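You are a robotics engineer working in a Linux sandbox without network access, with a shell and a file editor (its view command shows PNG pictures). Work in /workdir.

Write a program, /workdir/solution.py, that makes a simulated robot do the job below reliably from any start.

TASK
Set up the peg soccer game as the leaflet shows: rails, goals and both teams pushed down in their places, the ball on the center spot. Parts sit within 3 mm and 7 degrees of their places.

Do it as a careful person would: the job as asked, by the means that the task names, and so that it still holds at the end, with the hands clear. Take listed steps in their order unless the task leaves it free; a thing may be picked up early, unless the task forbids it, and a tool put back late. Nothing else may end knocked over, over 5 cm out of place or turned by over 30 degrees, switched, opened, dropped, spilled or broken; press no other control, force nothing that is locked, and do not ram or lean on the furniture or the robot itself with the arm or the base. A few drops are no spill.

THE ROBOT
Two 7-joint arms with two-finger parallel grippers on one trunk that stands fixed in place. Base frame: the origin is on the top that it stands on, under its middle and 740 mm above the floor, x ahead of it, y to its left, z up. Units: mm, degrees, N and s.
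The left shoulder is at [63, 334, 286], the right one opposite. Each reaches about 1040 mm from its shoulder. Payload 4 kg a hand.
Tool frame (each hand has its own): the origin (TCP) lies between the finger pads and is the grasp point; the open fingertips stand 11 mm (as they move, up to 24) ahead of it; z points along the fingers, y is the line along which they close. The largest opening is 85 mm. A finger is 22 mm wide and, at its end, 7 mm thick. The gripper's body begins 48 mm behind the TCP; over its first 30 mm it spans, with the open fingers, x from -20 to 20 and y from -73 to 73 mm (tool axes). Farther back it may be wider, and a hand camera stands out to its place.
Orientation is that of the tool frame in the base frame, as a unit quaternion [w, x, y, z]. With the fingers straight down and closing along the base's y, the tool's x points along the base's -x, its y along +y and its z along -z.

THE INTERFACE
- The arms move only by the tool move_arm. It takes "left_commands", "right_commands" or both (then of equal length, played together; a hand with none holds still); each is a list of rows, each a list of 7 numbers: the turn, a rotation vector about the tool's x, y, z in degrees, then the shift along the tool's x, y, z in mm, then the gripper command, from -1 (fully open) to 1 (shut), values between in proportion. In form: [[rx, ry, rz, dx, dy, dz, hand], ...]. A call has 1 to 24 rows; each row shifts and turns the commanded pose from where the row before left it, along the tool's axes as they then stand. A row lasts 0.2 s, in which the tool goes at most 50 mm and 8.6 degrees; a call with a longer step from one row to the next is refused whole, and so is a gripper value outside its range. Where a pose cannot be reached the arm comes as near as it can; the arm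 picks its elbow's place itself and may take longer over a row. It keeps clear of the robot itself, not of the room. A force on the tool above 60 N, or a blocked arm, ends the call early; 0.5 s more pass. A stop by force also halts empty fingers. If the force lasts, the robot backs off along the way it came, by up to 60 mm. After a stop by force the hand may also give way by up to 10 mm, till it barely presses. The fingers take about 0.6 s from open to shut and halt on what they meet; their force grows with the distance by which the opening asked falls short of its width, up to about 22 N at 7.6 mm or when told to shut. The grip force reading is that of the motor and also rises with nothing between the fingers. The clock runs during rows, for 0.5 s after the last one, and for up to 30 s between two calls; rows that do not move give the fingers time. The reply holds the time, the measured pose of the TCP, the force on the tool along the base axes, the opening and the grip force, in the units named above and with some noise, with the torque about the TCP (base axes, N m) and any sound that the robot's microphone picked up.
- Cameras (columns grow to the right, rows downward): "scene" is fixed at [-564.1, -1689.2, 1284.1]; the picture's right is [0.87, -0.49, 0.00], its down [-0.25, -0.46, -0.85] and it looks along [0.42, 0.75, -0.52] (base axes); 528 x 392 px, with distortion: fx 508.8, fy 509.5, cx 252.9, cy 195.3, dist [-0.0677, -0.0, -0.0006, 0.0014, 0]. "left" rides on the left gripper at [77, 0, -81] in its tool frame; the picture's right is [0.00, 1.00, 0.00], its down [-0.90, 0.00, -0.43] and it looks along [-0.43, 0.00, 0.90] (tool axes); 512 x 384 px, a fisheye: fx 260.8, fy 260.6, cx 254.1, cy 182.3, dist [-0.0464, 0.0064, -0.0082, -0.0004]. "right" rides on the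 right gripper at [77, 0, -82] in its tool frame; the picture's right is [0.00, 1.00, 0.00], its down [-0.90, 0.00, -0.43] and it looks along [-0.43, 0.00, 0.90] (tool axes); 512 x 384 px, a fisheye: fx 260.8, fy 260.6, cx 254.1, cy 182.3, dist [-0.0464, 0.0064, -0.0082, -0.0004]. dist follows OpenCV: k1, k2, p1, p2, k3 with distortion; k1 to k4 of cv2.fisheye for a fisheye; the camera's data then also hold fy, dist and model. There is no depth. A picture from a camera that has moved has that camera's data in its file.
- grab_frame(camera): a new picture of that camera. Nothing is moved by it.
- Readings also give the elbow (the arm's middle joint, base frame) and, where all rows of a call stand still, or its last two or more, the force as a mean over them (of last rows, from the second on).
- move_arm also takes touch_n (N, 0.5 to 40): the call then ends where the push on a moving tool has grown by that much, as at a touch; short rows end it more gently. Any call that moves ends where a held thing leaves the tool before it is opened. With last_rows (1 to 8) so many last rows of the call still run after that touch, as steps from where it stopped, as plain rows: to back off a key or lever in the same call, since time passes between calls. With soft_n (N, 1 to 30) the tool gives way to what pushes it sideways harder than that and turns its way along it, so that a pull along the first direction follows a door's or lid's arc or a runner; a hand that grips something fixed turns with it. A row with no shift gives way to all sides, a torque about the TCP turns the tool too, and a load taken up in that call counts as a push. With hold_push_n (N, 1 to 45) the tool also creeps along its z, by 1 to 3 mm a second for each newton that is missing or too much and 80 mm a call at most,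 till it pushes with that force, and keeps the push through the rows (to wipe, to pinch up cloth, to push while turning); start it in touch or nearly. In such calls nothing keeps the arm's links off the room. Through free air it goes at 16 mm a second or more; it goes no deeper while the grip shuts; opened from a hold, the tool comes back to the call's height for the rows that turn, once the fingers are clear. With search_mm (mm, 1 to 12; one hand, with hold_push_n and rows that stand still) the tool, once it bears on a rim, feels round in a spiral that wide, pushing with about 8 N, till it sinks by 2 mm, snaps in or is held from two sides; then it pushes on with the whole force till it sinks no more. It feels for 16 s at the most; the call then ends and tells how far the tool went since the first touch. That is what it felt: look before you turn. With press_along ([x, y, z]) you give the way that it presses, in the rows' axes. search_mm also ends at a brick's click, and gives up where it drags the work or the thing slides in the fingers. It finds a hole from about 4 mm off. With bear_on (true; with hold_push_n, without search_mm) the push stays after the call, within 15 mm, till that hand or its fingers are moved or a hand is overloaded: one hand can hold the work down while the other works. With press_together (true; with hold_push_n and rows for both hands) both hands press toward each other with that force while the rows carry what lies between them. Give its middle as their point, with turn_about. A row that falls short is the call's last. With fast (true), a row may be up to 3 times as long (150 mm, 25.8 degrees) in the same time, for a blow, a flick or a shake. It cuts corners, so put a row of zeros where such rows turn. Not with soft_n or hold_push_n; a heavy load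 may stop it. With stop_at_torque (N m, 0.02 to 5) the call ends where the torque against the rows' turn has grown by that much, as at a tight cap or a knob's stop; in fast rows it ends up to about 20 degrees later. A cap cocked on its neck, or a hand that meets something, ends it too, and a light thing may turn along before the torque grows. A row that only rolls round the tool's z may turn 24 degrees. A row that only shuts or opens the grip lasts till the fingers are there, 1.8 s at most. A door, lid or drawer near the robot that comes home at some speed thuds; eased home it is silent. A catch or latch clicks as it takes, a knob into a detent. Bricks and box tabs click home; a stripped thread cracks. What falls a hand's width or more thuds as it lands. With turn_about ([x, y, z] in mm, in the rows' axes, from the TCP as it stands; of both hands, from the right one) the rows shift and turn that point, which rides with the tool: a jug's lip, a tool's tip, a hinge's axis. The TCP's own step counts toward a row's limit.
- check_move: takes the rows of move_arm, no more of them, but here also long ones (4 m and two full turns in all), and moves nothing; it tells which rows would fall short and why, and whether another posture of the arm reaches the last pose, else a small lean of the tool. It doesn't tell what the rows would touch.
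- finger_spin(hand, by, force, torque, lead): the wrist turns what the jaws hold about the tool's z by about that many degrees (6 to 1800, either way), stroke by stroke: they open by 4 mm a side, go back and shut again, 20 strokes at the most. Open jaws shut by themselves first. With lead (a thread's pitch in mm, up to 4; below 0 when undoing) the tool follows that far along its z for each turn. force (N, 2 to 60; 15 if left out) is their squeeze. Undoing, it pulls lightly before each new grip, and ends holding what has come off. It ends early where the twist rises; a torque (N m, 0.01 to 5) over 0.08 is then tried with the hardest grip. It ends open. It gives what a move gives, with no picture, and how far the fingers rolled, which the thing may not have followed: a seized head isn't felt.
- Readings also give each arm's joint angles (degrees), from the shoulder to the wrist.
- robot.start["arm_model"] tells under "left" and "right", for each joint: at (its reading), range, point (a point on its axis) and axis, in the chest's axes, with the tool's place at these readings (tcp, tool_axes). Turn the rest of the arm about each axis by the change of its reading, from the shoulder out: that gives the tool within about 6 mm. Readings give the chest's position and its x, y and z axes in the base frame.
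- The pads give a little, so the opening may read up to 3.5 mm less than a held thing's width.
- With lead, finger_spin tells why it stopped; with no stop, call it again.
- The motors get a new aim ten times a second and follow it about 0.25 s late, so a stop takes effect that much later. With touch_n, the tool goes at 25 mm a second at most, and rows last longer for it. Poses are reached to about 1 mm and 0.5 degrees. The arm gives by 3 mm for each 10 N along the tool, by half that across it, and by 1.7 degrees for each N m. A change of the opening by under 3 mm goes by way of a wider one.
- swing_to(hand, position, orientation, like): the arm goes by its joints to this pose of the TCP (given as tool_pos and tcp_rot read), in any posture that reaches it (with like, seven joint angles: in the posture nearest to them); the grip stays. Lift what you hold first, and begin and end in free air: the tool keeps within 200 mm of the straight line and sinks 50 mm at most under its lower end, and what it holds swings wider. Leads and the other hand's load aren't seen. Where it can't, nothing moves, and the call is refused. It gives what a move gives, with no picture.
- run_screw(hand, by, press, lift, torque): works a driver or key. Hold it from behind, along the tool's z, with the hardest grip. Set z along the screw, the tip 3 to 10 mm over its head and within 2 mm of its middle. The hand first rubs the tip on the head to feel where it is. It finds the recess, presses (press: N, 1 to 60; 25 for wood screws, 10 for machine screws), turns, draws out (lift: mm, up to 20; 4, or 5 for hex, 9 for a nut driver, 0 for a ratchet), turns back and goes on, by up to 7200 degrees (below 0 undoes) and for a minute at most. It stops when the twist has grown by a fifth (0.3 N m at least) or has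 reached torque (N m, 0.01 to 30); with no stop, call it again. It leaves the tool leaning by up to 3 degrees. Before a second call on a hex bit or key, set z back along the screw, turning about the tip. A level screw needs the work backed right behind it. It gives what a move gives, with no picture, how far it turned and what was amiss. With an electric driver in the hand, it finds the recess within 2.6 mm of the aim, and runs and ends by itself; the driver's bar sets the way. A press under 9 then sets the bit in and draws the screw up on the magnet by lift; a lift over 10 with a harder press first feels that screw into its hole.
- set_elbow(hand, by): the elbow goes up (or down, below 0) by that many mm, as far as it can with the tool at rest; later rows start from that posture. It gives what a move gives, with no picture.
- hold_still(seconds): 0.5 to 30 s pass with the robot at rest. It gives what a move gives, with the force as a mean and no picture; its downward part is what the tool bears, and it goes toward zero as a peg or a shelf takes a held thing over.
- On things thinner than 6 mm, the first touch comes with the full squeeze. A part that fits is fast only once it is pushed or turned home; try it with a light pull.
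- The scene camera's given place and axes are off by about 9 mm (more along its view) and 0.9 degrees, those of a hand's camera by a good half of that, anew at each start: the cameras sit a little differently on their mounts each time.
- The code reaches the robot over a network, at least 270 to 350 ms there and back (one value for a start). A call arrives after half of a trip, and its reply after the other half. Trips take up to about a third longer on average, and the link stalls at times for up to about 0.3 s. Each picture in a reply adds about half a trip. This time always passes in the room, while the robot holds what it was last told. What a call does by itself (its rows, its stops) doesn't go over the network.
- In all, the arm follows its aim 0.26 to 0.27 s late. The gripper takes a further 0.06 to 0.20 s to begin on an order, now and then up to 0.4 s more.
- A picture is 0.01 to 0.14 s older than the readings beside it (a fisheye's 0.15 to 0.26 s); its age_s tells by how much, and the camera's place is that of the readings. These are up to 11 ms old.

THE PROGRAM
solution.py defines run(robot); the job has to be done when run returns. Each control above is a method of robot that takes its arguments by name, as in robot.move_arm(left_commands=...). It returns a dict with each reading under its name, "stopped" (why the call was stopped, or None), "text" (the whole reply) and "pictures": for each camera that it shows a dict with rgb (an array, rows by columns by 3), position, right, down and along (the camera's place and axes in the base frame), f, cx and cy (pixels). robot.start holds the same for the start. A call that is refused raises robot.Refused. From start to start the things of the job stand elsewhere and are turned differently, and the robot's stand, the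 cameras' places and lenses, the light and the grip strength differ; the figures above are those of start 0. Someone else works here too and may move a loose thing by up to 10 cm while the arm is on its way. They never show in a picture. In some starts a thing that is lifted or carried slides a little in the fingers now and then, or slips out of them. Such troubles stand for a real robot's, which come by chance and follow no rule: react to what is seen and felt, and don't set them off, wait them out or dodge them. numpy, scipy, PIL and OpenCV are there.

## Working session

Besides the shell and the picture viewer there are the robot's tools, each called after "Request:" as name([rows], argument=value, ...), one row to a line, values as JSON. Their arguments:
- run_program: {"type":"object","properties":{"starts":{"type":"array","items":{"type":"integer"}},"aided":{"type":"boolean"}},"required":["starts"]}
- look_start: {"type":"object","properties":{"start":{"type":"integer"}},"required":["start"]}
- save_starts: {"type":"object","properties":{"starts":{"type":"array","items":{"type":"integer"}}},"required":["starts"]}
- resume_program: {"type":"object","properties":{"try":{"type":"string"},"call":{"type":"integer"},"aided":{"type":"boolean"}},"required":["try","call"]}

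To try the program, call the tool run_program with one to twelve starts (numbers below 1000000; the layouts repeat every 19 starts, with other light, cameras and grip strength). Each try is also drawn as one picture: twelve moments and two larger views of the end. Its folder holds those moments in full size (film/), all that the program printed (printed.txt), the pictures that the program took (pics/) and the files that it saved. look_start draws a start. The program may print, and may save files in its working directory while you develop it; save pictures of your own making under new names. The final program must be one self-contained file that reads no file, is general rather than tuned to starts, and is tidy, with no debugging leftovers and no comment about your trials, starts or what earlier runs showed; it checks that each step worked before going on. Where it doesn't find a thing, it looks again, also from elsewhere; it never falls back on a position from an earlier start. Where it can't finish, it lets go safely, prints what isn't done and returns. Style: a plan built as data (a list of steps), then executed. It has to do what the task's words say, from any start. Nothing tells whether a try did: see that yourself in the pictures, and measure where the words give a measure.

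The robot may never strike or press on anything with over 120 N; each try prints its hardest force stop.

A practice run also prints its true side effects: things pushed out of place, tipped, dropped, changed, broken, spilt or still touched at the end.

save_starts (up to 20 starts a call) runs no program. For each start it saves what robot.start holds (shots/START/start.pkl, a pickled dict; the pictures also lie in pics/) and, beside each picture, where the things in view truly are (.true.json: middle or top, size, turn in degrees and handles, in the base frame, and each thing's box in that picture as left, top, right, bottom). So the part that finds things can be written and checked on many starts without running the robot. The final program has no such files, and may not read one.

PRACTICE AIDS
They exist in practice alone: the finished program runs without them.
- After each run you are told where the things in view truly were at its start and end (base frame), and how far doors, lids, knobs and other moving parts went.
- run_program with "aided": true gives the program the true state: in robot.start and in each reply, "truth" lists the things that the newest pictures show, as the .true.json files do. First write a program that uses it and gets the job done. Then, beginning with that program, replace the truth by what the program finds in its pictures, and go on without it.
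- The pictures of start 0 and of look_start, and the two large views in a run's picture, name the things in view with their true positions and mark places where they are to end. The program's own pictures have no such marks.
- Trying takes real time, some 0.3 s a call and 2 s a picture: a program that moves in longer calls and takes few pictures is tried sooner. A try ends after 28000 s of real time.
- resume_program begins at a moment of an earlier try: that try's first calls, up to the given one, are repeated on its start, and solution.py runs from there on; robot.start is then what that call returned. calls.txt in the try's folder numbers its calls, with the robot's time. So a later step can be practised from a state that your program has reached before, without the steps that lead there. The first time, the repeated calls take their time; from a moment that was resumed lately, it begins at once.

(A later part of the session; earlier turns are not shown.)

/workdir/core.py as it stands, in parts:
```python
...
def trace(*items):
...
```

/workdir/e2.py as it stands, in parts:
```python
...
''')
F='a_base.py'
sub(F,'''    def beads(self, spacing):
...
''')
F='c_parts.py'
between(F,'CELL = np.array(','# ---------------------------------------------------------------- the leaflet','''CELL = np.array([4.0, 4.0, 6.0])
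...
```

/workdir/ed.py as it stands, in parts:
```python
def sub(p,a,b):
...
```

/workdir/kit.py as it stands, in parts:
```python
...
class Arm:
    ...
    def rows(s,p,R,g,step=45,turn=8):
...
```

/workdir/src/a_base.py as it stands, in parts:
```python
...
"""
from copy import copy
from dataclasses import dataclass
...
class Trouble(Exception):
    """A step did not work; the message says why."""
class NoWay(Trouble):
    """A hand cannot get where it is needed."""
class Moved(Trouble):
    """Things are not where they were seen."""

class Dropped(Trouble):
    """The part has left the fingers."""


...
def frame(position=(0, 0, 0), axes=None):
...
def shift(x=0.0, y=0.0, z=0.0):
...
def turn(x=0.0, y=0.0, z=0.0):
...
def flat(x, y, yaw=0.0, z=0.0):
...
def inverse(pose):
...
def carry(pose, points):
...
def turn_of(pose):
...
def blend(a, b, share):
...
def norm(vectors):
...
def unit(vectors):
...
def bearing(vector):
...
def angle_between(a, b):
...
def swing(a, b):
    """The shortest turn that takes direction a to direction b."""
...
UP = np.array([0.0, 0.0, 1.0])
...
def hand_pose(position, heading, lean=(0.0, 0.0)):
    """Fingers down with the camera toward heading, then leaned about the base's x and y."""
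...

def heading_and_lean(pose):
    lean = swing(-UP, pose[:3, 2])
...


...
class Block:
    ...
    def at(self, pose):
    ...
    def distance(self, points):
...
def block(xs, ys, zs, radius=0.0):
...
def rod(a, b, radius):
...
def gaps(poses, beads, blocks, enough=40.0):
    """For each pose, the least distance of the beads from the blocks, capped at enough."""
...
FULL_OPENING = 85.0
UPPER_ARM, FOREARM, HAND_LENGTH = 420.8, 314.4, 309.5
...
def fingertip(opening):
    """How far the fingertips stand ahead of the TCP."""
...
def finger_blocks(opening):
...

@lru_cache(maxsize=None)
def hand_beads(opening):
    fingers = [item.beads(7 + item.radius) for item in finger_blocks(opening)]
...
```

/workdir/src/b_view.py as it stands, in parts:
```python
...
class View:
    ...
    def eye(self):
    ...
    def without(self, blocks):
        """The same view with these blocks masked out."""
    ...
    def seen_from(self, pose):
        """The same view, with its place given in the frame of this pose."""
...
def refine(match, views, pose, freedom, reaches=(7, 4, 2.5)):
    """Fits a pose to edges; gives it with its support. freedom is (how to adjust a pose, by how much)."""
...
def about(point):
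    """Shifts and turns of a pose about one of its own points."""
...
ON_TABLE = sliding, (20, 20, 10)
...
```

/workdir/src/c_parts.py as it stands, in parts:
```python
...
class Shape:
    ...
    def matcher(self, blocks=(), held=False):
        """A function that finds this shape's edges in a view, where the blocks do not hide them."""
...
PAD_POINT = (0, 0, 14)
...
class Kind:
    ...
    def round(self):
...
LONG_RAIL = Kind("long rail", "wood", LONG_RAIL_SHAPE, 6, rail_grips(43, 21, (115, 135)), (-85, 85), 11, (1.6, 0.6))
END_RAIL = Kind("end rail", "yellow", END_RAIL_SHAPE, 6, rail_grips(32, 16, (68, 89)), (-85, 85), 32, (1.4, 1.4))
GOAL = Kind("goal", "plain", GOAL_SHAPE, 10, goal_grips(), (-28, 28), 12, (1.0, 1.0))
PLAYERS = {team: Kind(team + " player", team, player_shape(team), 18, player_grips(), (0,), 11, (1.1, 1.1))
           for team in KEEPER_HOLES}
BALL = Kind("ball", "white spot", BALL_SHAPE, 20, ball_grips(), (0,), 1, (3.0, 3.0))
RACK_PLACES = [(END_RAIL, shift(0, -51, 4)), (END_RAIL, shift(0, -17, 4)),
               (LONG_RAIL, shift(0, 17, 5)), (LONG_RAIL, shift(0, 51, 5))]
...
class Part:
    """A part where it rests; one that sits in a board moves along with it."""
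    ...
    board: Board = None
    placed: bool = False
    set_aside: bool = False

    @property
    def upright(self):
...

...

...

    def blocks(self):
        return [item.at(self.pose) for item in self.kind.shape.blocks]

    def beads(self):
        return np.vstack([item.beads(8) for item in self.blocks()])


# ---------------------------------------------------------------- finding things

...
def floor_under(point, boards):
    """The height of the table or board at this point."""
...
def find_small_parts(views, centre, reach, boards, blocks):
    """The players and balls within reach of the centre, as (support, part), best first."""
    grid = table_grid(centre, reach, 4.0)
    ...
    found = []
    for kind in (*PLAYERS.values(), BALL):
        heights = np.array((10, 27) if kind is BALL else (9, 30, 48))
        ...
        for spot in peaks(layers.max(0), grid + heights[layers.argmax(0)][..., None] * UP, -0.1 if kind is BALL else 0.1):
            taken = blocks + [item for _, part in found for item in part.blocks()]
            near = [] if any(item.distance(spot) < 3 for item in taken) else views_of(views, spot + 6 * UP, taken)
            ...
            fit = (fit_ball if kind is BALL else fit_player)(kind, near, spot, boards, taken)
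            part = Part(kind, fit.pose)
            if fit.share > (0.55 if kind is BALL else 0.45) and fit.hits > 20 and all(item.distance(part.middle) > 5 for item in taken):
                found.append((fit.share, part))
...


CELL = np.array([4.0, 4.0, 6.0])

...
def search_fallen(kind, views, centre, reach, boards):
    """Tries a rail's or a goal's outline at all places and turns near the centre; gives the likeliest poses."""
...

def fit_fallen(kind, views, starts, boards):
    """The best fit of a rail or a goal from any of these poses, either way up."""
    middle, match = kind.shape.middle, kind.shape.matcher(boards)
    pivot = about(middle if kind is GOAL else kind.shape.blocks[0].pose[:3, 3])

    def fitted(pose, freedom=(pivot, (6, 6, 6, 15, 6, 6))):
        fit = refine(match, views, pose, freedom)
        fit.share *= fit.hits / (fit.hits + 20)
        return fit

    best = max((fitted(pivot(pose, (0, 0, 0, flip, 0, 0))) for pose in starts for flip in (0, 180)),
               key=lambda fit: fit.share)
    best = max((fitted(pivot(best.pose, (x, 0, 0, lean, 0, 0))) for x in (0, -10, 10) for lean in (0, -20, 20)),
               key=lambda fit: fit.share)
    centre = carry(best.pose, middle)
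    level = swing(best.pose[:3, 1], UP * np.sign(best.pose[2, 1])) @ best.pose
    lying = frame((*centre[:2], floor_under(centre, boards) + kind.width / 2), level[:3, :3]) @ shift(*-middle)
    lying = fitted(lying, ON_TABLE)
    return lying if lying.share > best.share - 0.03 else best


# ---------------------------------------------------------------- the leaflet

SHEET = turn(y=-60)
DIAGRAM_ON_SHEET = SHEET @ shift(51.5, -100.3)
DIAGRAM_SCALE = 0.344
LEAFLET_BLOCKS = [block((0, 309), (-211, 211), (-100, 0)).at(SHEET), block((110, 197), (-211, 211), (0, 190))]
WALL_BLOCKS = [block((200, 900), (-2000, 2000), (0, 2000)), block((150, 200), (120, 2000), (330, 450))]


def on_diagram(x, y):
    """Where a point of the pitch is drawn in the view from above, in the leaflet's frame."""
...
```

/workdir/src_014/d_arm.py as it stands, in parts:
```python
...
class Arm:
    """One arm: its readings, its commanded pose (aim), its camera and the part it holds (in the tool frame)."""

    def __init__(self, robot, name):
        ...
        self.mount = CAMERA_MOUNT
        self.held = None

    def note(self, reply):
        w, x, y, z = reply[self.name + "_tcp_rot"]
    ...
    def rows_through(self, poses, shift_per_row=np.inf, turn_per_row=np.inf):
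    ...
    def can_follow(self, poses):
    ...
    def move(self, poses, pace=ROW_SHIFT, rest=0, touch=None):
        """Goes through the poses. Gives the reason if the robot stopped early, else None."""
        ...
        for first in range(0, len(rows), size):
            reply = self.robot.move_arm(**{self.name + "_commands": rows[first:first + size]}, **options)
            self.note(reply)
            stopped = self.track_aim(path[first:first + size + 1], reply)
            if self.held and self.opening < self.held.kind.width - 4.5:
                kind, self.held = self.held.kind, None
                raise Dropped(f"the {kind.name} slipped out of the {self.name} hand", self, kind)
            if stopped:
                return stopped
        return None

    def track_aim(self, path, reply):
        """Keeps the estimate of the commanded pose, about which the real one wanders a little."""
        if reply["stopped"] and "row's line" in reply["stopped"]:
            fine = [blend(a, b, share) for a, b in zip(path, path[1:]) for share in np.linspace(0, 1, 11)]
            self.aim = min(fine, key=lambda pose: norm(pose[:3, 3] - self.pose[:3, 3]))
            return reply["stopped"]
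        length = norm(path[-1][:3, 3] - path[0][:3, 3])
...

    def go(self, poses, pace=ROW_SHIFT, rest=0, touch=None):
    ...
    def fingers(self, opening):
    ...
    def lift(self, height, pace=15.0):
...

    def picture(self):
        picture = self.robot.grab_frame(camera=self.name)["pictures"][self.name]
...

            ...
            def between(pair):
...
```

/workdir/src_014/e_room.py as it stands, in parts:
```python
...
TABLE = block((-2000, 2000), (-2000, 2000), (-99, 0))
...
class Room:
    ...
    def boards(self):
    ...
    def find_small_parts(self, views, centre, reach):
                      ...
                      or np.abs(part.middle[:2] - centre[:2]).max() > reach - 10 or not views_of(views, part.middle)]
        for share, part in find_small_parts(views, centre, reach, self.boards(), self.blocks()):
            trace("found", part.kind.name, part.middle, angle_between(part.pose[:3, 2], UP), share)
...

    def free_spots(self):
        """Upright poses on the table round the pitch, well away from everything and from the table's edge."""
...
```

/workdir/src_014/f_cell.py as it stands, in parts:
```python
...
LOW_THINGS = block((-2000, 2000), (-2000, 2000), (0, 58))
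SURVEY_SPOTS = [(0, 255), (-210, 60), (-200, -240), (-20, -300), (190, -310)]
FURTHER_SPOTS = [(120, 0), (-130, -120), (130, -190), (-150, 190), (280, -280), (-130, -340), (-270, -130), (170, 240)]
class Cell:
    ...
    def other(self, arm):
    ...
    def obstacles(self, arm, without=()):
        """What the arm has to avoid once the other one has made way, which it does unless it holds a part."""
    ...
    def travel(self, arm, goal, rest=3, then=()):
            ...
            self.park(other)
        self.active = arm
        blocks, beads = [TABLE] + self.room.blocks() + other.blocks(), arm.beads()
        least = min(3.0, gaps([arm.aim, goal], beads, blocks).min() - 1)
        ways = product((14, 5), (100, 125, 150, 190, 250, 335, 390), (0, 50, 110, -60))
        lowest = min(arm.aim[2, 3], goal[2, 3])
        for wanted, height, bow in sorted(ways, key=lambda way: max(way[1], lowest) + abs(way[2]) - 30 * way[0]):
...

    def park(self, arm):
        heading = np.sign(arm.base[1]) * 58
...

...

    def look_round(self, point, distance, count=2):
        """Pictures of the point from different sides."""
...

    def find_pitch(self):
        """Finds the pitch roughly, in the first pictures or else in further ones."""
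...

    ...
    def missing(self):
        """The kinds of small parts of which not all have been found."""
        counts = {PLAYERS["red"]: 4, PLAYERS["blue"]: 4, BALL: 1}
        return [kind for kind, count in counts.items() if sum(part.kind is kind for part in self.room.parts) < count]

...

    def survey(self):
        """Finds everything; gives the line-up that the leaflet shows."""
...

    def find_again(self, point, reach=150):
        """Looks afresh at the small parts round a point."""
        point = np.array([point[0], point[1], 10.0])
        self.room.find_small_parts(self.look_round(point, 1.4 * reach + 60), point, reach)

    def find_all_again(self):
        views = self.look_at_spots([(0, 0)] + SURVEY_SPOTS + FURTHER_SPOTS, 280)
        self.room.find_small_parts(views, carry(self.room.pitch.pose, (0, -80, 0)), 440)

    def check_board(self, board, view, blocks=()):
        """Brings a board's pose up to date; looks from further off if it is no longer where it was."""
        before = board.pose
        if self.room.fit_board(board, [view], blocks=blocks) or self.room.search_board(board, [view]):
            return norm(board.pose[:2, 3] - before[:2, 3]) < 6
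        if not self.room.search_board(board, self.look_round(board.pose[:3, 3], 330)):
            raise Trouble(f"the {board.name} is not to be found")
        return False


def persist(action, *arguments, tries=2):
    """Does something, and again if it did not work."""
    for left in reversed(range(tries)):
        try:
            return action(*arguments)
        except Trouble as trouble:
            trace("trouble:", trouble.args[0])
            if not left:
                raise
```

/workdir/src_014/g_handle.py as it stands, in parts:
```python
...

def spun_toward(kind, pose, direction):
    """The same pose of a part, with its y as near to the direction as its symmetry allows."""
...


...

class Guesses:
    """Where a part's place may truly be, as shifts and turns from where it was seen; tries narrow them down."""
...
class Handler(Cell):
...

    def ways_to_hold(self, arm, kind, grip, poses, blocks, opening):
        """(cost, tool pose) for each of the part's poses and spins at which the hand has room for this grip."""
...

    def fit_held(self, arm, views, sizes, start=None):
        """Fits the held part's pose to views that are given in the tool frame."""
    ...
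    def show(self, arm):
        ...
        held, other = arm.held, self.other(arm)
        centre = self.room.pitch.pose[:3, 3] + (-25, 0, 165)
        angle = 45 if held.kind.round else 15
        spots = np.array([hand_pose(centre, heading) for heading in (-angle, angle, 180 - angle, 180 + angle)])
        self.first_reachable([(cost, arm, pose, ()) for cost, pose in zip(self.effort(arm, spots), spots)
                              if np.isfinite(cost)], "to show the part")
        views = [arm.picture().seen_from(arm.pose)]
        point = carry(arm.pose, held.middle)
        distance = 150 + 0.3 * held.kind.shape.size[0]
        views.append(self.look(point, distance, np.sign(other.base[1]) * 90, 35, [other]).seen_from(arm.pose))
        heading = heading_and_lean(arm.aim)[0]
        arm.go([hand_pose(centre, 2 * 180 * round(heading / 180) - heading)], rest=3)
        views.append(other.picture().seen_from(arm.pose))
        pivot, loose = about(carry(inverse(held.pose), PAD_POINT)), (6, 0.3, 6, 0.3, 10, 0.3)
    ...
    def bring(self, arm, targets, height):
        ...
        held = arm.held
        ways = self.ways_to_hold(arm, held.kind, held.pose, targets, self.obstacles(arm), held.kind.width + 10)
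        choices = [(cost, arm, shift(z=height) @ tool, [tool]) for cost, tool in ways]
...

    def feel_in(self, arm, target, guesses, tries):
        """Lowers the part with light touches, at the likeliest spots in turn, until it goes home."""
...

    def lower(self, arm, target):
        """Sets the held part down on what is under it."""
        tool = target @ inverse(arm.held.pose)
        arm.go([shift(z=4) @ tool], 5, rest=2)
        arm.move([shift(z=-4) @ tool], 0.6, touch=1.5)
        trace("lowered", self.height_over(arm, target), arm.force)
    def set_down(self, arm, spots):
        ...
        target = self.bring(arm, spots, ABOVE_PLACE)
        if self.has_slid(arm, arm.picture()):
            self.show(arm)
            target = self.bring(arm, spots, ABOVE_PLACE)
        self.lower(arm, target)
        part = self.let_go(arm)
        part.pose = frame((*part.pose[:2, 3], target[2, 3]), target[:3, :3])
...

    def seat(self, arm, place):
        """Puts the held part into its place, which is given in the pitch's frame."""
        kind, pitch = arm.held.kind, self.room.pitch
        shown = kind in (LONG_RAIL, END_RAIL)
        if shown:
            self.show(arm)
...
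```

```bash
cd /workdir; cat > e3.py <<'E'
from ed import *
F='c_parts.py'
between(F,'def fit_fallen(','# ---------------------------------------------------------------- the leaflet','''def fit_fallen(kind, views, starts, boards):
    """The best fit of a rail or a goal near any of these poses."""
    match = kind.shape.matcher(boards)
    centre = kind.shape.middle if kind is GOAL else kind.shape.blocks[0].pose[:3, 3]
    pivot = about(centre)

    def fitted(pose, freedom, bonus):
        fit = refine(match, views, pose, freedom)
        fit.share = fit.share * fit.hits / (fit.hits + 20) + bonus
        return fit

    def best_near(poses):
        """Fits each pose freely, and also as lying flat on the table or a board."""
        fits = []
        for pose in poses:
            point, level = carry(pose, centre), swing(pose[:3, 1], np.copysign(UP, pose[2, 1])) @ pose
            lying = frame((*point[:2], floor_under(point, boards) + kind.width / 2), level[:3, :3]) @ shift(*-centre)
            fits += [fitted(pose, (pivot, (6, 6, 6, 15, 6, 6)), 0.0), fitted(lying, ON_TABLE, 0.03)]
        return max(fits, key=lambda fit: fit.share)

    best = best_near([pivot(pose, (0, 0, 0, flip, 0, 0)) for pose in starts for flip in (0, 180)])
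    changes = [(0, 0), (-9, 0), (9, 0), (-20, 0), (20, 0), (0, -25), (0, 25), (0, 180)]
    for _ in range(4):
        fit = best_near([pivot(best.pose, (x, 0, 0, lean, 0, 0)) for x, lean in changes])
        if fit.share < best.share + 0.005:
            break
        best = fit
    return best


''')
sub(F,'''    placed: bool = False
    set_aside: bool = False
''','''    placed: bool = False
    set_aside: bool = False
    support: float = 1.0
''')
sub(F,'''    """The players and balls within reach of the centre, as (support, part), best first."""''','''    """The players and balls within reach of the centre."""''')
sub(F,'[item for _, part in found for item in part.blocks()]','[item for part in found for item in part.blocks()]')
between(F,'            part = Part(kind, fit.pose)\n            if fit.share >','CELL = np.array(','''            part = Part(kind, fit.pose, support=fit.share)
            apart = all(item.distance(part.middle) > 5 for item in taken)
            if apart and fit.share > (0.55 if kind is BALL else 0.45) and fit.hits > 20:
                found.append(part)
    return found


''')
sub(F,'''RACK_PLACES = [''','''SMALL_PARTS = {PLAYERS["red"]: 4, PLAYERS["blue"]: 4, BALL: 1}
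RACK_PLACES = [''')
sub(F,'for kind in (*PLAYERS.values(), BALL):','for kind in SMALL_PARTS:')

F='a_base.py'
sub(F,'''class Dropped(Trouble):
    """The part has left the fingers."""
''','''class Lost(Trouble):
    """A part has left the fingers, or has not stayed where it was put."""

    def __init__(self, message, kind, point):
        super().__init__(message)
        self.kind, self.point = kind, point
''')
sub(F,'''def heading_and_lean(pose):''','''def backed_off(tools, distance):
    """Tool poses raised by that distance, as steeply as they can be in the plane of their pads."""
    backed = np.array(tools)
    backed[..., :3, 3] += distance * unit(UP - backed[..., 2:3, 1] * backed[..., :3, 1])
    return backed


def heading_and_lean(pose):''')

F='d_arm.py'
sub(F,'''    """One arm: its readings, its commanded pose (aim), its camera and the part it holds (in the tool frame)."""''',
'''    """One arm: its readings, its commanded pose (aim), its camera, and the part it holds (in the tool frame)."""''')
sub(F,'''        self.held = None

    def note''','''        self.held, self.held_width = None, 0.0

    def note''')
between(F,'            reply = self.robot.move_arm(','    def track_aim','''            try:
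                reply = self.robot.move_arm(**{self.name + "_commands": rows[first:first + size]}, **options)
            except self.robot.Refused as refusal:
                return str(refusal)
            self.note(reply)
            stopped = self.track_aim(path[first:first + size + 1], reply)
            if self.held and self.opening < self.held_width - 4.5:
                kind, self.held = self.held.kind, None
                points = np.array(path)[:first + size + 1, :3, 3]
                earlier = points[max(norm(points - self.pose[:3, 3]).argmin() - 4, 0)]
                raise Lost(f"the {kind.name} slipped out of the {self.name} hand", kind, earlier)
            if stopped:
                return stopped
        return None

''')

F='e_room.py'
between(F,'        for share, part in find_small_parts(','    def free_spots','''        for part in find_small_parts(views, centre, reach, self.boards(), self.blocks()):
            trace("found", part.kind.name, part.middle, angle_between(part.pose[:3, 2], UP), part.support)
            self.parts.append(part)
        for kind, count in SMALL_PARTS.items():
            surplus = sorted((part for part in self.parts if part.kind is kind), key=lambda part: -part.support)[count:]
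            self.parts = [part for part in self.parts if part not in surplus or part.support > 0.65]

    def find_fallen(self, kind, views, starts, reach=0):
        """Fits a rail or a goal to the views, from these poses and from a search that far round the first."""
        known = [item for part in self.parts for item in part.blocks()] + self.fixtures
        views = [view.without(known) for view in views]
        if reach:
            starts = starts + search_fallen(kind, views, carry(starts[0], kind.shape.middle), reach, self.boards())
        fit = fit_fallen(kind, views, starts, self.boards())
        trace("fallen", kind.name, carry(fit.pose, kind.shape.middle), fit.pose[:3, 0], fit.pose[:3, 2], fit.share, fit.hits)
        return Part(kind, fit.pose, support=fit.share)

''')

F='f_cell.py'
sub(F,'''        self.active = arm
        blocks, beads = [TABLE] + self.room.blocks() + other.blocks(), arm.beads()
''','''        self.active = arm
        blocks, beads = [TABLE] + self.room.blocks() + other.blocks(), arm.beads()
        if norm(arm.aim[:2, 3] - other.base) < 200 and not arm.can_follow([shift(z=60) @ arm.aim]):
            self.sidestep(arm, blocks)
''')
sub(F,'''    def park(self, arm):''','''    def sidestep(self, arm, blocks):
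        """Takes the hand out from under the other arm."""
        away = bearing(arm.aim[:2, 3] - self.other(arm).base)
        for length, angle in product((100, 60), (0, 40, -40, 75, -75)):
            goal = shift(*carry(turn(z=away + angle), (length, 0, 0))) @ arm.aim
            if gaps(arm.rows_through([goal], 12)[0], arm.beads(), blocks).min() > 3 and arm.can_follow([goal]):
                return arm.go([goal], 20, rest=1)
        return None

    def park(self, arm):''')
between(F,'    def look_round(','    def find_pitch','''    def look_round(self, point, distance, count=2, tilt=0.0):
        """Pictures of the point from different sides."""
        views = [self.look(point, distance, None, tilt)]
        for angle in (100, -100, 180)[:count - 1]:
            with suppress(NoWay):
                views.append(self.look(point, distance, bearing(views[0].eye - point) + angle, tilt))
        return views

''')
between(F,'        counts = {PLAYERS["red"]','    def survey','''        return [kind for kind, count in SMALL_PARTS.items() if sum(part.kind is kind for part in self.room.parts) < count]

    def look_at_spots(self, spots, distance):
        views = []
        for spot in spots:
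            with suppress(NoWay):
                views.append(self.look(carry(self.room.pitch.pose, (*spot, 0)), distance))
        return views

''')
between(F,'    def find_again(','    def check_board','''    def find_again(self, point, reach=150):
        """Looks afresh at the small parts round a point."""
        point = np.array([point[0], point[1], 10.0])
        self.room.find_small_parts(self.look_round(point, 1.4 * reach + 60, 3), point, reach)

    def find_fallen(self, kind, point, reach=160):
        """Looks for a rail or a goal that has come to rest near the point; tells whether it is there."""
        point = np.array([point[0], point[1], 20.0])
        views = self.look_round(point, 1.2 * reach + 90, 4, 10)
        part = self.room.find_fallen(kind, views, [shift(*point)], reach)
        if part.support > 0.35:
            nearer = self.look_round(part.middle, 150 + 0.3 * kind.shape.size[0], 4, 15)
            part = self.room.find_fallen(kind, nearer, [part.pose], 40)
            views += nearer
        if part.support < 0.55:
            return False
        self.room.parts.append(part)
        self.room.find_small_parts(views, part.middle, reach)
        return True

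    def find_anywhere(self, kind):
        """Looks all over the table for parts of this kind."""
        pitch = self.room.pitch.pose
        if kind.round:
            views = self.look_at_spots([(0, 0)] + SURVEY_SPOTS + FURTHER_SPOTS, 280)
            self.room.find_small_parts(views, carry(pitch, (0, -80, 0)), 440)
        else:
            any(self.find_fallen(kind, carry(pitch, (x, y, 0))) for x, y in ((0, 0), (0, 230), (-200, 50), (0, -230)))

''')
sub(F,'trace("trouble:", trouble.args[0])','trace("trouble:", trouble)')
sub('a_base.py','from copy import copy','from contextlib import suppress\nfrom copy import copy')

F='g_handle.py'
between(F,'def spun_toward(','class Guesses:','''def between_pads(grip, pose):
    """What becomes of a part's pose in the tool frame when the pads close on it in about this grip."""
    across = grip.pose[1, :3]
    point = carry(inverse(pose), PAD_POINT)
    contact = carry(pose, point - across * carry(grip.pose, point)[1])
    return shift(contact[0], 0, contact[2]) @ swing(pose[:3, :3] @ across, (0, 1, 0)) @ shift(*-contact) @ pose


''')
between(F,'    def ways_to_hold(','    def fit_held(','''    def ways_to_hold(self, arm, tools, blocks, width, opening):
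        """(cost, tool pose) for each of the tool poses at which the hand has room to come down and to grip."""
        costs = self.effort(arm, tools)
        tools, costs = tools[np.isfinite(costs)], costs[np.isfinite(costs)]
        beads, floors = hand_beads(round(opening)), [TABLE] + self.room.boards()
        others = [item for item in blocks if not any(np.array_equal(item.pose, floor.pose) for floor in floors)]
        room = np.minimum(gaps(tools, beads, floors, 9.0) + 3, gaps(tools, beads, others, 12.0))
        room = np.minimum(room, gaps(tools, hand_beads(round(width)), floors, 9.0) + 4)
        tools, costs, room = tools[room > 3.5], costs[room > 3.5], room[room > 3.5]
        for height in (16, 32, ABOVE_PART):
            room = np.minimum(room, gaps(backed_off(tools, height), beads, blocks, 12.0))
        costs = costs + 40 / np.maximum(room, 0.1) ** 2
        return sorted(zip(costs[room > 3.5], tools[room > 3.5]), key=lambda way: way[0])

    def ways_to_put(self, arm, held, width, targets, blocks):
        """(cost, tool pose) for the ways to put a part that is held like this down at one of the targets."""
        tools = np.array([pose @ spin for pose in targets for spin in held.kind.spins]) @ inverse(held.pose)
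        return self.ways_to_hold(arm, tools, blocks, width, width + 10)

    def grasps(self, part, targets=None, most=np.inf):
        """The ways to take a part; with targets, so that it can be put down at one of them."""
        kind, choices = part.kind, []
        pose = part.pose
        if kind.round and not part.upright:
            pose = pose @ turn(z=bearing(UP @ pose[:3, :3]))
        poses = np.array([pose @ spin for spin in kind.spins] + [pose @ turn(z=90), pose @ turn(z=-90)] * kind.round)
        for arm in self.arms:
            blocks = self.obstacles(arm, [part])
            for grip in sorted(kind.grips, key=lambda grip: grip.cost):
                if grip.cost > most or sum(choice[0] < grip.cost + 0.5 for choice in choices if choice[1] is arm) > 12:
                    break
                takes = self.ways_to_hold(arm, poses @ inverse(grip.pose), blocks, grip.width, grip.opening)
                puts = [(0, None)]
                if takes and targets:
                    puts = self.ways_to_put(arm, Part(kind, grip.pose), grip.width, targets, blocks)
                if puts:
                    cost = grip.cost + puts[0][0] + (arm is not self.active) * 0.6
                    choices += [(cost + more, arm, backed_off(tool, ABOVE_PART), [tool], grip) for more, tool in takes]
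        return [choice for choice in choices if choice[0] < most]

    def refit(self, part, view):
        """Measures a resting part again from near by; tells whether it is still there, as far as the view shows."""
        if part.board is not None:
            return self.check_board(part.board, view)
        match = part.kind.shape.matcher(self.room.blocks([part]))
        if match(view, part.pose, 2.5).tried < 22:
            return True
        fit = refine(match, [view], part.pose, (sliding, (5, 5, 5 if part.kind.round else 2)))
        trace("refit", part.kind.name, fit.pose[:3, 3], fit.pose[:3, 3] - part.pose[:3, 3], fit.share, fit.hits)
        if fit.share < 0.4:
            return False
        part.pose = fit.pose
        return True

    def grip(self, arm, kind, grip, pose):
        """Shuts the fingers on a part at this pose; opens them and backs off if it is not there."""
        arm.fingers(0)
        trace("closed", arm.opening, arm.force, (inverse(pose @ inverse(grip.pose)) @ arm.pose)[:3, 3])
        if abs(arm.opening - grip.width + 1) > 3:
            arm.fingers(grip.opening)
            arm.back_off(ABOVE_PART)
            raise Moved(f"the fingers did not close on the {kind.name}")
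        arm.held, arm.held_width = Part(kind, between_pads(grip, inverse(arm.pose) @ pose)), grip.width

    def pick(self, part, choices):
        """Takes the part by one of the choices, looking at it on the way down; gives the arm."""
        kind = part.kind
        _, arm, _, (tool,), grip = self.first_reachable(choices, f"to take the {kind.name}")
        trace("pick", kind.name, arm.name, tool[:3, 3], heading_and_lean(tool), grip.cost, grip.width)
        part.pose = tool @ grip.pose
        arm.fingers(grip.opening)
        if not self.refit(part, arm.picture()):
            raise Moved(f"the {kind.name} is not where it was")
        tool = part.pose @ inverse(grip.pose)
        arm.go([backed_off(tool, ABOVE_PART)], 10, rest=1)
        if arm.move([tool], 5, rest=2, touch=5):
            arm.back_off(ABOVE_PART)
            raise Moved(f"the fingers met something beside the {kind.name}")
        if part.board is None:
            if not self.refit(part, arm.picture()):
                arm.back_off(ABOVE_PART)
                raise Moved(f"the {kind.name} is not between the fingers")
            arm.go([part.pose @ inverse(grip.pose)], 10, rest=1)
        self.grip(arm, kind, grip, part.pose)
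        self.room.parts.remove(part)
        arm.origin = part.pose
        arm.go([shift(z=14) @ arm.aim], 4)
        arm.lift(ABOVE_PART)
        return arm

    def hand_overs(self, giver, target):
        """The ways to pass the held part on: (cost, giver, its pose, (), the other hand's grip and its pose to that)."""
        held, taker = giver.held, self.other(giver)
        hand = [item.at(inverse(giver.pose)) for item in giver.blocks(with_part=False)[2:]]
        blocks = [TABLE, LOW_THINGS] + self.room.blocks()
        pairs = []
        for grip, spin in product(held.kind.grips, held.kind.spins):
            relative = held.pose @ spin @ inverse(grip.pose)
            coming = [relative @ shift(z=-back) for back in (0, 20, 45)]
            room = gaps(coming, hand_beads(round(grip.width + 24)), hand, 25.0).min()
            if room > 8 and relative[2, 2] > -0.35:
                fits = self.ways_to_put(taker, Part(held.kind, grip.pose), grip.width, [target], self.room.blocks())
                pairs.append((grip.cost + 40 / room + (fits[0][0] if fits else 20), grip, relative))
        choices = []
        for cost, grip, relative in sorted(pairs, key=lambda pair: pair[0])[:6]:
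            level = swing(relative[:3, 2] + UP, -UP)
            apart = bearing(level[:3, :3] @ (UP - relative[:3, 2]))
            across = bearing(taker.base - giver.base)
            poses = np.array([shift(*spot, 0) @ shift(z=z) @ turn(z=across - apart + yaw) @ level
                              for spot in self.meeting_spots() for z in (130, 180) for yaw in range(-60, 61, 20)])
            costs = cost + self.effort(giver, poses) + self.effort(taker, poses @ relative) + poses[:, 2, 3] / 60
            room = np.minimum(gaps(poses, giver.beads(), blocks), gaps(poses @ relative, hand_beads(30), blocks))
            choices += [(total, giver, pose, (), grip, relative)
                        for total, pose, clear in zip(costs, poses, room > 15) if clear and np.isfinite(total)]
        return choices

    def meeting_spots(self):
        """Where the hands may meet: over the pitch, or nearer to the middle between the arms."""
        x, y = self.room.pitch.pose[:2, 3]
        return [(x - 25, y), (x - 25, y / 2), (x - 25, 0), (x + 25, y / 2)]

    def hand_over(self, giver, target):
        """Passes the held rail or goal to the other hand, if possible in a grip that suits the target; gives that hand."""
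        held, taker = giver.held, self.other(giver)
        choices = self.hand_overs(giver, target)
        for _ in range(5):
            choice = self.first_reachable(choices, f"to pass the {held.kind.name} on")
            grip, relative = choice[4:]
            try:
                self.travel(taker, giver.pose @ relative @ shift(z=-45), then=[giver.pose @ relative])
                break
            except NoWay:
                trace("taker has no way", heading_and_lean(giver.pose), heading_and_lean(giver.pose @ relative))
                choices = [other for other in choices if norm(turn_of(inverse(other[2]) @ choice[2])) > 10
                           or norm(other[2][:3, 3] - choice[2][:3, 3]) > 60]
        else:
            raise NoWay(f"the hands cannot meet to pass the {held.kind.name} on")
        trace("hand over", giver.name, giver.pose[:3, 3], heading_and_lean(giver.pose), grip.cost, grip.width)
        taker.fingers(min(grip.width + 24, FULL_OPENING))
        views = [arm.picture().seen_from(giver.pose) for arm in (giver, taker)]
        fit = self.fit_held(giver, views, (5, 1, 4, 6, 4, 2), relative @ grip.pose)
        trace("  seen", fit.share, fit.hits, (inverse(relative @ grip.pose) @ fit.pose)[:3, 3], turn_of(inverse(relative @ grip.pose) @ fit.pose))
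        pose = giver.pose @ (fit.pose if fit.share > 0.5 else relative @ grip.pose)
        tool = pose @ inverse(grip.pose)
        taker.go([tool @ shift(z=-45)], 10, rest=1)
        if taker.move([tool], 5, rest=2, touch=4):
            taker.go([taker.aim @ shift(z=-45)], 10)
            raise Trouble(f"the fingers met the {held.kind.name} too early")
        self.grip(taker, held.kind, grip, pose)
        taker.origin, giver.held = giver.origin, None
        giver.fingers(giver.held_width + 16)
        giver.go([giver.aim @ shift(z=-60)], 10, rest=1)
        self.active = giver
        taker.fingers(0)
        return taker

    def finger_on(self, point, force, way=np.eye(4), without=()):
        """Presses on the point with shut fingers, which have room to go on along the way; gives the arm."""
        tilts = np.repeat((0, -20, 20, -35, 35), 12)
        tools = np.array([hand_pose(point, 30 * k) @ turn(y=tilt) @ shift(z=-fingertip(0) - abs(tilt) / 5)
                          for k, tilt in enumerate(tilts)])
        choices = []
        for arm in self.arms:
            costs = self.effort(arm, tools) + self.effort(arm, way @ tools) + np.abs(tilts) / 10
            moves = [shift(z=2) @ blend(np.eye(4), way, share) for share in np.linspace(0, 1, 9)]
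            moves += [shift(z=z) @ end for z in (20, ABOVE_PART) for end in (np.eye(4), way)]
            room = np.min([gaps(move @ tools, hand_beads(0), self.obstacles(arm, without), 12.0) for move in moves], 0)
            choices += [(cost + 40 / clear ** 2, arm, shift(z=ABOVE_PART) @ tool, [tool, way @ tool])
                        for cost, clear, tool in zip(costs, room, tools) if clear > 3 and np.isfinite(cost)]
        _, arm, _, (tool, _) = self.first_reachable(choices, "to touch the part")
        arm.fingers(0)
        arm.move([shift(z=14) @ tool], 5, touch=force)
        arm.move([shift(z=-10) @ tool], 1.2, touch=force)
        trace("finger on", arm.name, (arm.pose[:3, 3] - tool[:3, 3]), arm.force)
        return arm

    def press(self, part):
        """Pushes on the top of a part in its place; tells whether it is all the way down."""
        arm = self.finger_on(carry(part.pose, (0, 0, part.kind.shape.size[2])), 8, without=[part])
        gap = gaps([arm.pose], arm.beads(), part.blocks())[0]
        trace("pressed", gap)
        arm.lift(ABOVE_PART)
        return abs(gap) < 2

    def drag(self, part):
        """Slides a fallen part with a fingertip to where it can be gripped; gives its middle, if there is such a way."""
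        beads, blocks = part.beads() + (0, 0, 2.5, 0), self.room.blocks([part])
        least = min(gaps([np.eye(4)], beads, blocks)[0], 1.0) - 0.8
        along = bearing(part.pose[:3, 2 if part.kind.round else 0])
        for length, angle in product((25, 50, 80, 120), (0, 180, 90, -90, 45, -45, 135, -135, 8, -8, 172, -172)):
            step = carry(turn(z=along + angle), (length, 0, 0))
            if gaps([shift(*share * step) for share in np.linspace(0, 1, 12)], beads, blocks).min() < least:
                continue
            there = Part(part.kind, shift(*step) @ part.pose)
            self.room.parts.remove(part)
            choices = self.room.on_table(there.middle) and self.grasps(there)
            self.room.parts.append(part)
            if choices:
                with suppress(NoWay):
                    arm = self.finger_on(part.core + part.kind.width / 2 * UP, 3, shift(*1.15 * step), [part])
                    trace("drag", part.kind.name, step)
                    arm.move([shift(z=-1.2) @ arm.aim, shift(*1.15 * step - 1.2 * UP) @ arm.aim], 4, rest=1)
                    trace("  dragged", arm.force)
                    arm.lift(ABOVE_PART)
                    return there.middle
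        return None

''')
between(F,'        centre = self.room.pitch.pose[:3, 3] + (-25, 0, 165)','        views = [arm.picture().seen_from(arm.pose)]','''        angle = 45 if held.kind.round else 15
        choices = []
        for (k, spot), middle, side in product(enumerate(self.meeting_spots()), (0, 180), (-1, 1)):
            poses = np.array([hand_pose((*spot, 165), middle + side * turned) for turned in (angle, -angle)])
            cost = self.effort(arm, poses) @ (1, 0.5) + k
            choices += [(cost, arm, poses[0], poses[1:])] * int(np.isfinite(cost))
        turned = self.first_reachable(choices, "to show the part")[3]
''')
sub(F,'''        distance = 150 + 0.3 * held.kind.shape.size[0]
''','''        distance = max(190, 150 + 0.3 * held.kind.shape.size[0])
''')
sub(F,'''        heading = heading_and_lean(arm.aim)[0]
        arm.go([hand_pose(centre, 2 * 180 * round(heading / 180) - heading)], rest=3)
''','''        arm.go(turned, rest=3)
''')
sub(F,'ways = self.ways_to_hold(arm, held.kind, held.pose, targets, self.obstacles(arm), held.kind.width + 10)',
 'ways = self.ways_to_put(arm, held, arm.held_width, targets, self.obstacles(arm))')
between(F,'    def feel_in(','    def lower(','''    def push_in(self, arm, target, tool):
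        """Pushes the held part on down, giving way sideways, until it sinks no more; gives its height."""
        height, stuck = self.height_over(arm, target), 0
        for _ in range(8):
            tool = shift(*np.clip(arm.force * (1, 1, 0) / 10, -0.7, 0.7)) @ tool
            arm.move([shift(z=min(height, 0) - 3 - stuck) @ tool], 1.0, touch=5 + 3 * stuck)
            before, height = height, self.height_over(arm, target)
            trace("  push", height, arm.force @ target[:3, :3], arm.torque @ target[:3, :3])
            stuck = stuck + 1 if before - height < 0.5 else 0
            if height < 1.5 or stuck > (height < arm.held.kind.depth - 3.5):
                break
        return height

    def feel_in(self, arm, target, guesses, tries):
        """Lowers the part with light touches, at the likeliest spots in turn; tells whether it has gone in."""
        kind = arm.held.kind
        for _ in range(tries):
            tool = target @ flat(*guesses.best()) @ inverse(arm.held.pose)
            arm.go([shift(z=kind.depth + 3) @ tool], 5, rest=2)
            lag = np.clip((arm.pose[:3, 3] - arm.aim[:3, 3]) * (1, 1, 0), -1, 1)
            tool = shift(*-0.5 * lag) @ tool
            arm.move([shift(z=kind.depth + 2) @ tool, shift(z=-2.5) @ tool], 1.3, touch=4)
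            height = self.height_over(arm, target)
            reached = inverse(target) @ arm.pose @ arm.held.pose
            trace("touch", height, reached[:2, 3], bearing(reached[:3, 0]), arm.force @ target[:3, :3], arm.torque @ target[:3, :3])
            if height < kind.depth - 1.5:
                height = self.push_in(arm, target, tool)
            if height < kind.depth - 3.5:
                return True
            arm.go([shift(z=max(kind.depth + 3 - height, 0) + 1) @ arm.aim], 5)
            if height > kind.depth + 2:
                return False
            guesses.rule_out(np.array([*reached[:2, 3], bearing(reached[:3, 0])]))
        return False

    def let_go(self, arm):
        """Opens the fingers a little and rises; gives the part as it was left."""
        part = Part(arm.held.kind, arm.pose @ arm.held.pose)
        if arm.force[2] > 3:
            arm.go([shift(z=(arm.force[2] - 2) / 4) @ arm.aim], 1.5)
        arm.held = None
        arm.fingers(arm.held_width + 10)
        arm.go([shift(z=20) @ arm.aim], 6)
        arm.lift(ABOVE_PART - 10)
        return part

''')
sub(F,'''        arm.go([shift(z=4) @ tool], 5, rest=2)
        arm.move([shift(z=-4) @ tool], 0.6, touch=1.5)''','''        arm.go([shift(z=7) @ tool], 5, rest=2)
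        arm.move([shift(z=-4) @ tool], 0.6, touch=1.5)''')
sub(F,'''        if self.has_slid(arm, arm.picture()):
            self.show(arm)
            target = self.bring(arm, spots, ABOVE_PLACE)
''','''        if self.has_slid(arm, arm.picture()):
            with suppress(Trouble):
                self.show(arm)
            target = self.bring(arm, spots, ABOVE_PLACE)
''')
sub(F,'''    def seat(self, arm, place):
        """Puts the held part into its place, which is given in the pitch's frame."""
        kind, pitch = arm.held.kind, self.room.pitch
        shown = kind in (LONG_RAIL, END_RAIL)
        if shown:''','''    def seat(self, arm, place, shown):
        """Puts the held part into its place, which is given in the pitch's frame; shown: it is measured first."""
        kind, pitch = arm.held.kind, self.room.pitch
        if shown:''')
F='d_arm.py'
sub(F,'''    def blocks(self):
        """The room that the arm takes, as the other arm has to see it."""
        wrist = carry(self.pose, (0, 0, -HAND_LENGTH))
        return [rod(self.shoulder, self.elbow, 55), rod(self.elbow, wrist, 50),
                rod(wrist, carry(self.pose, (0, 0, -90)), 50),
                block((-45, 90), (-60, 60), (-170, -60), 10).at(self.pose),
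                *(item.at(self.pose) for item in finger_blocks(self.opening) + (self.held.blocks() if self.held else []))]
''','''    def blocks(self):
        """The room that the arm takes, as the other arm has to see it."""
        wrist = carry(self.pose, (0, 0, -HAND_LENGTH))
        hand = hand_blocks(self.opening) + (self.held.blocks() if self.held else [])
        return [rod(self.shoulder, self.elbow, 55), rod(self.elbow, wrist, 50), *(item.at(self.pose) for item in hand)]
''')
sub(F,'''    def picture(self):''','''    def back_off(self, distance):
        self.go([backed_off(self.aim, distance)], 15, rest=2)

    def picture(self):''')
sub(F,'self.held, self.held_width = None, 0.0','self.held, self.held_width, self.origin = None, 0.0, None')
sub('g_handle.py','''        hand = [item.at(inverse(giver.pose)) for item in giver.blocks(with_part=False)[2:]]
''','''        hand = hand_blocks(giver.held_width + 16)
''')
F='a_base.py'
between(F,'@lru_cache(maxsize=None)\ndef hand_beads',None,'''def hand_blocks(opening):
    return finger_blocks(opening) + [
        rod((0, 0, -118), (0, 0, -150), 42), rod((0, 0, -170), (0, 0, -310), 47),
        block((-48, -42), (-8, 8), (-118, -89), 10), block((72, 90), (-6, 6), (-108, -90), 11),
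        rod((40, 0, -125), (70, 0, -108), 10), block((45, 62), (-22, 22), (-170, -150), 26)]


@lru_cache(maxsize=None)
def hand_beads(opening):
    return np.vstack([item.beads(item.radius + 7 * (item.radius < 9)) for item in hand_blocks(opening)])
''')
sub('e_room.py','''    def free_spots(self):''','''    def on_table(self, point):
        """Whether the point is well inside the table's edges."""
        return point[0] > 100 and point[1] > self.pitch.pose[1, 3] - 340

    def free_spots(self):''')
E
python3 e3.py; sed -n '/def lower/,$p' src/g_handle.py
```

```text
    def lower(self, arm, target):
        """Sets the held part down on what is under it."""
        tool = target @ inverse(arm.held.pose)
        arm.go([shift(z=7) @ tool], 5, rest=2)
        arm.move([shift(z=-4) @ tool], 0.6, touch=1.5)
        trace("lowered", self.height_over(arm, target), arm.force)

    def set_down(self, arm, spots):
        """Puts the held part down on one of the spots."""
        target = self.bring(arm, spots, ABOVE_PLACE)
        if self.has_slid(arm, arm.picture()):
            with suppress(Trouble):
                self.show(arm)
            target = self.bring(arm, spots, ABOVE_PLACE)
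        self.lower(arm, target)
        part = self.let_go(arm)
        part.pose = frame((*part.pose[:2, 3], target[2, 3]), target[:3, :3])
        part.set_aside = True
        self.room.parts.append(part)

    def seat(self, arm, place, shown):
        """Puts the held part into its place, which is given in the pitch's frame; shown: it is measured first."""
        kind, pitch = arm.held.kind, self.room.pitch
        if shown:
            self.show(arm)
        guesses = Guesses(kind)
        for _ in range(6):
            spun = inverse(pitch.pose) @ self.bring(arm, [pitch.pose @ place], kind.depth + ABOVE_PLACE)
            view = arm.picture()
            if not self.check_board(pitch, view, [item.at(arm.pose) for item in arm.held.blocks()]):
                continue
            if self.has_slid(arm, view) and not shown:
                self.show(arm)
                shown = True
                continue
            if kind is BALL:
                return self.lower(arm, pitch.pose @ spun)
            if self.feel_in(arm, pitch.pose @ spun, guesses, 6):
                return
            arm.lift(ABOVE_PLACE)
            self.show(arm)
            shown, guesses = True, Guesses(kind)
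        raise Trouble(f"the {kind.name} does not go into its place")
```

```bash
cd /workdir && ls && wc -l src/*.py && cat build.sh && cat dev.py
```

```text
__pycache__
build.sh
cam.py
core.py
dev.py
e1.py
e2.py
e3.py
ed.py
fake.py
inhand.py
kit.py
mont.py
moved.py
off.py
pics
runs
shots
showlog.py
solution.py
src
src_014
start0
summ.py
summ.txt
t2.py
t3.py
t4.py
t_fallen.py
t_find.py
t_leaf.py
t_leaf2.py
t_pitch.py
t_plan.py
t_vol.py
tr.py
v
   244 src/a_base.py
   331 src/b_view.py
   461 src/c_parts.py
   172 src/d_arm.py
   124 src/e_room.py
   241 src/f_cell.py
   397 src/g_handle.py
   132 src/h_plan.py
    13 src/z_dbg.py
  2115 total
#!/bin/bash
cd /workdir; cat src/[a-z]_*.py > core.py
python3 -m pyflakes core.py 2>/dev/null
{ cat core.py; cat <<'X'

_run = run
def run(robot):
    import sys; sys.path.insert(0, '/workdir')
    import dev, types
    class G:
        def __getattr__(s, k): return _run if k == 'run' else globals()[k]
        def __setattr__(s, k, v): globals()[k] = v
    dev.main(robot, G())
X
} > solution.py
import pickle,time,sys,os,traceback,zlib
import numpy as np
import cv2
def slim(r):
    r={k:v for k,v in r.items() if k not in ('scene','left','right')}
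    if r.get('pictures'): r['pictures']={c:{**p,'rgb':cv2.imencode('.png',p['rgb'])[1]} for c,p in r['pictures'].items()}
    return r
class Wrap:
    """Logs every call for offline study."""
    def __init__(s,robot):
        s._r=robot; s.start=robot.start; s.Refused=robot.Refused; s.log=[('start',{},robot.start)]; s.truth=robot.start.get('truth'); s.t=0; s.calls=0
    def __getattr__(s,name):
        f=getattr(s._r,name)
        def g(**kw):
            r=f(**kw); s.log.append((name,kw,slim(r))); s.calls=len(s.log)-1; s.t=r.get('t',s.t)
            if r.get('truth'): s.truth=r['truth']
            if r.get('stopped') and "row's line" not in r['stopped']: s.core.trace('STOP',r['stopped'][:150])
            if 'sound' in r['text'] or 'microphone' in r['text']: s.core.trace('SOUND',[l for l in r['text'].split('\n') if 'sound' in l or 'microphone' in l])
            return r
        return g
    def dump(s,**extra):
        for _,_,r in s.log:
            for c in ('scene','left','right'):
                if c in r and isinstance(r[c],dict) and 'rgb' in r[c]: del r[c]
        pickle.dump((s.log,extra),open('log.pkl','wb'))
def main(robot,core):
    w=Wrap(robot); w.core=core; core.TRACE['robot']=w; core.TRACE['file']=open('trace.txt','w')
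    jobs=[]; J=core.Job
    class Job(J):
        def __init__(s,r): J.__init__(s,r); jobs.append(s)
    core.Job=Job
    try: core.run(w)
    except Exception: traceback.print_exc(file=core.TRACE['file']); print('CRASH',traceback.format_exc()[-400:])
    finally:
        core.TRACE['file'].flush(); j=jobs[0]
        w.dump(mounts={a.name:a.mount for a in j.arms},pitch=j.room.pitch.pose)
```

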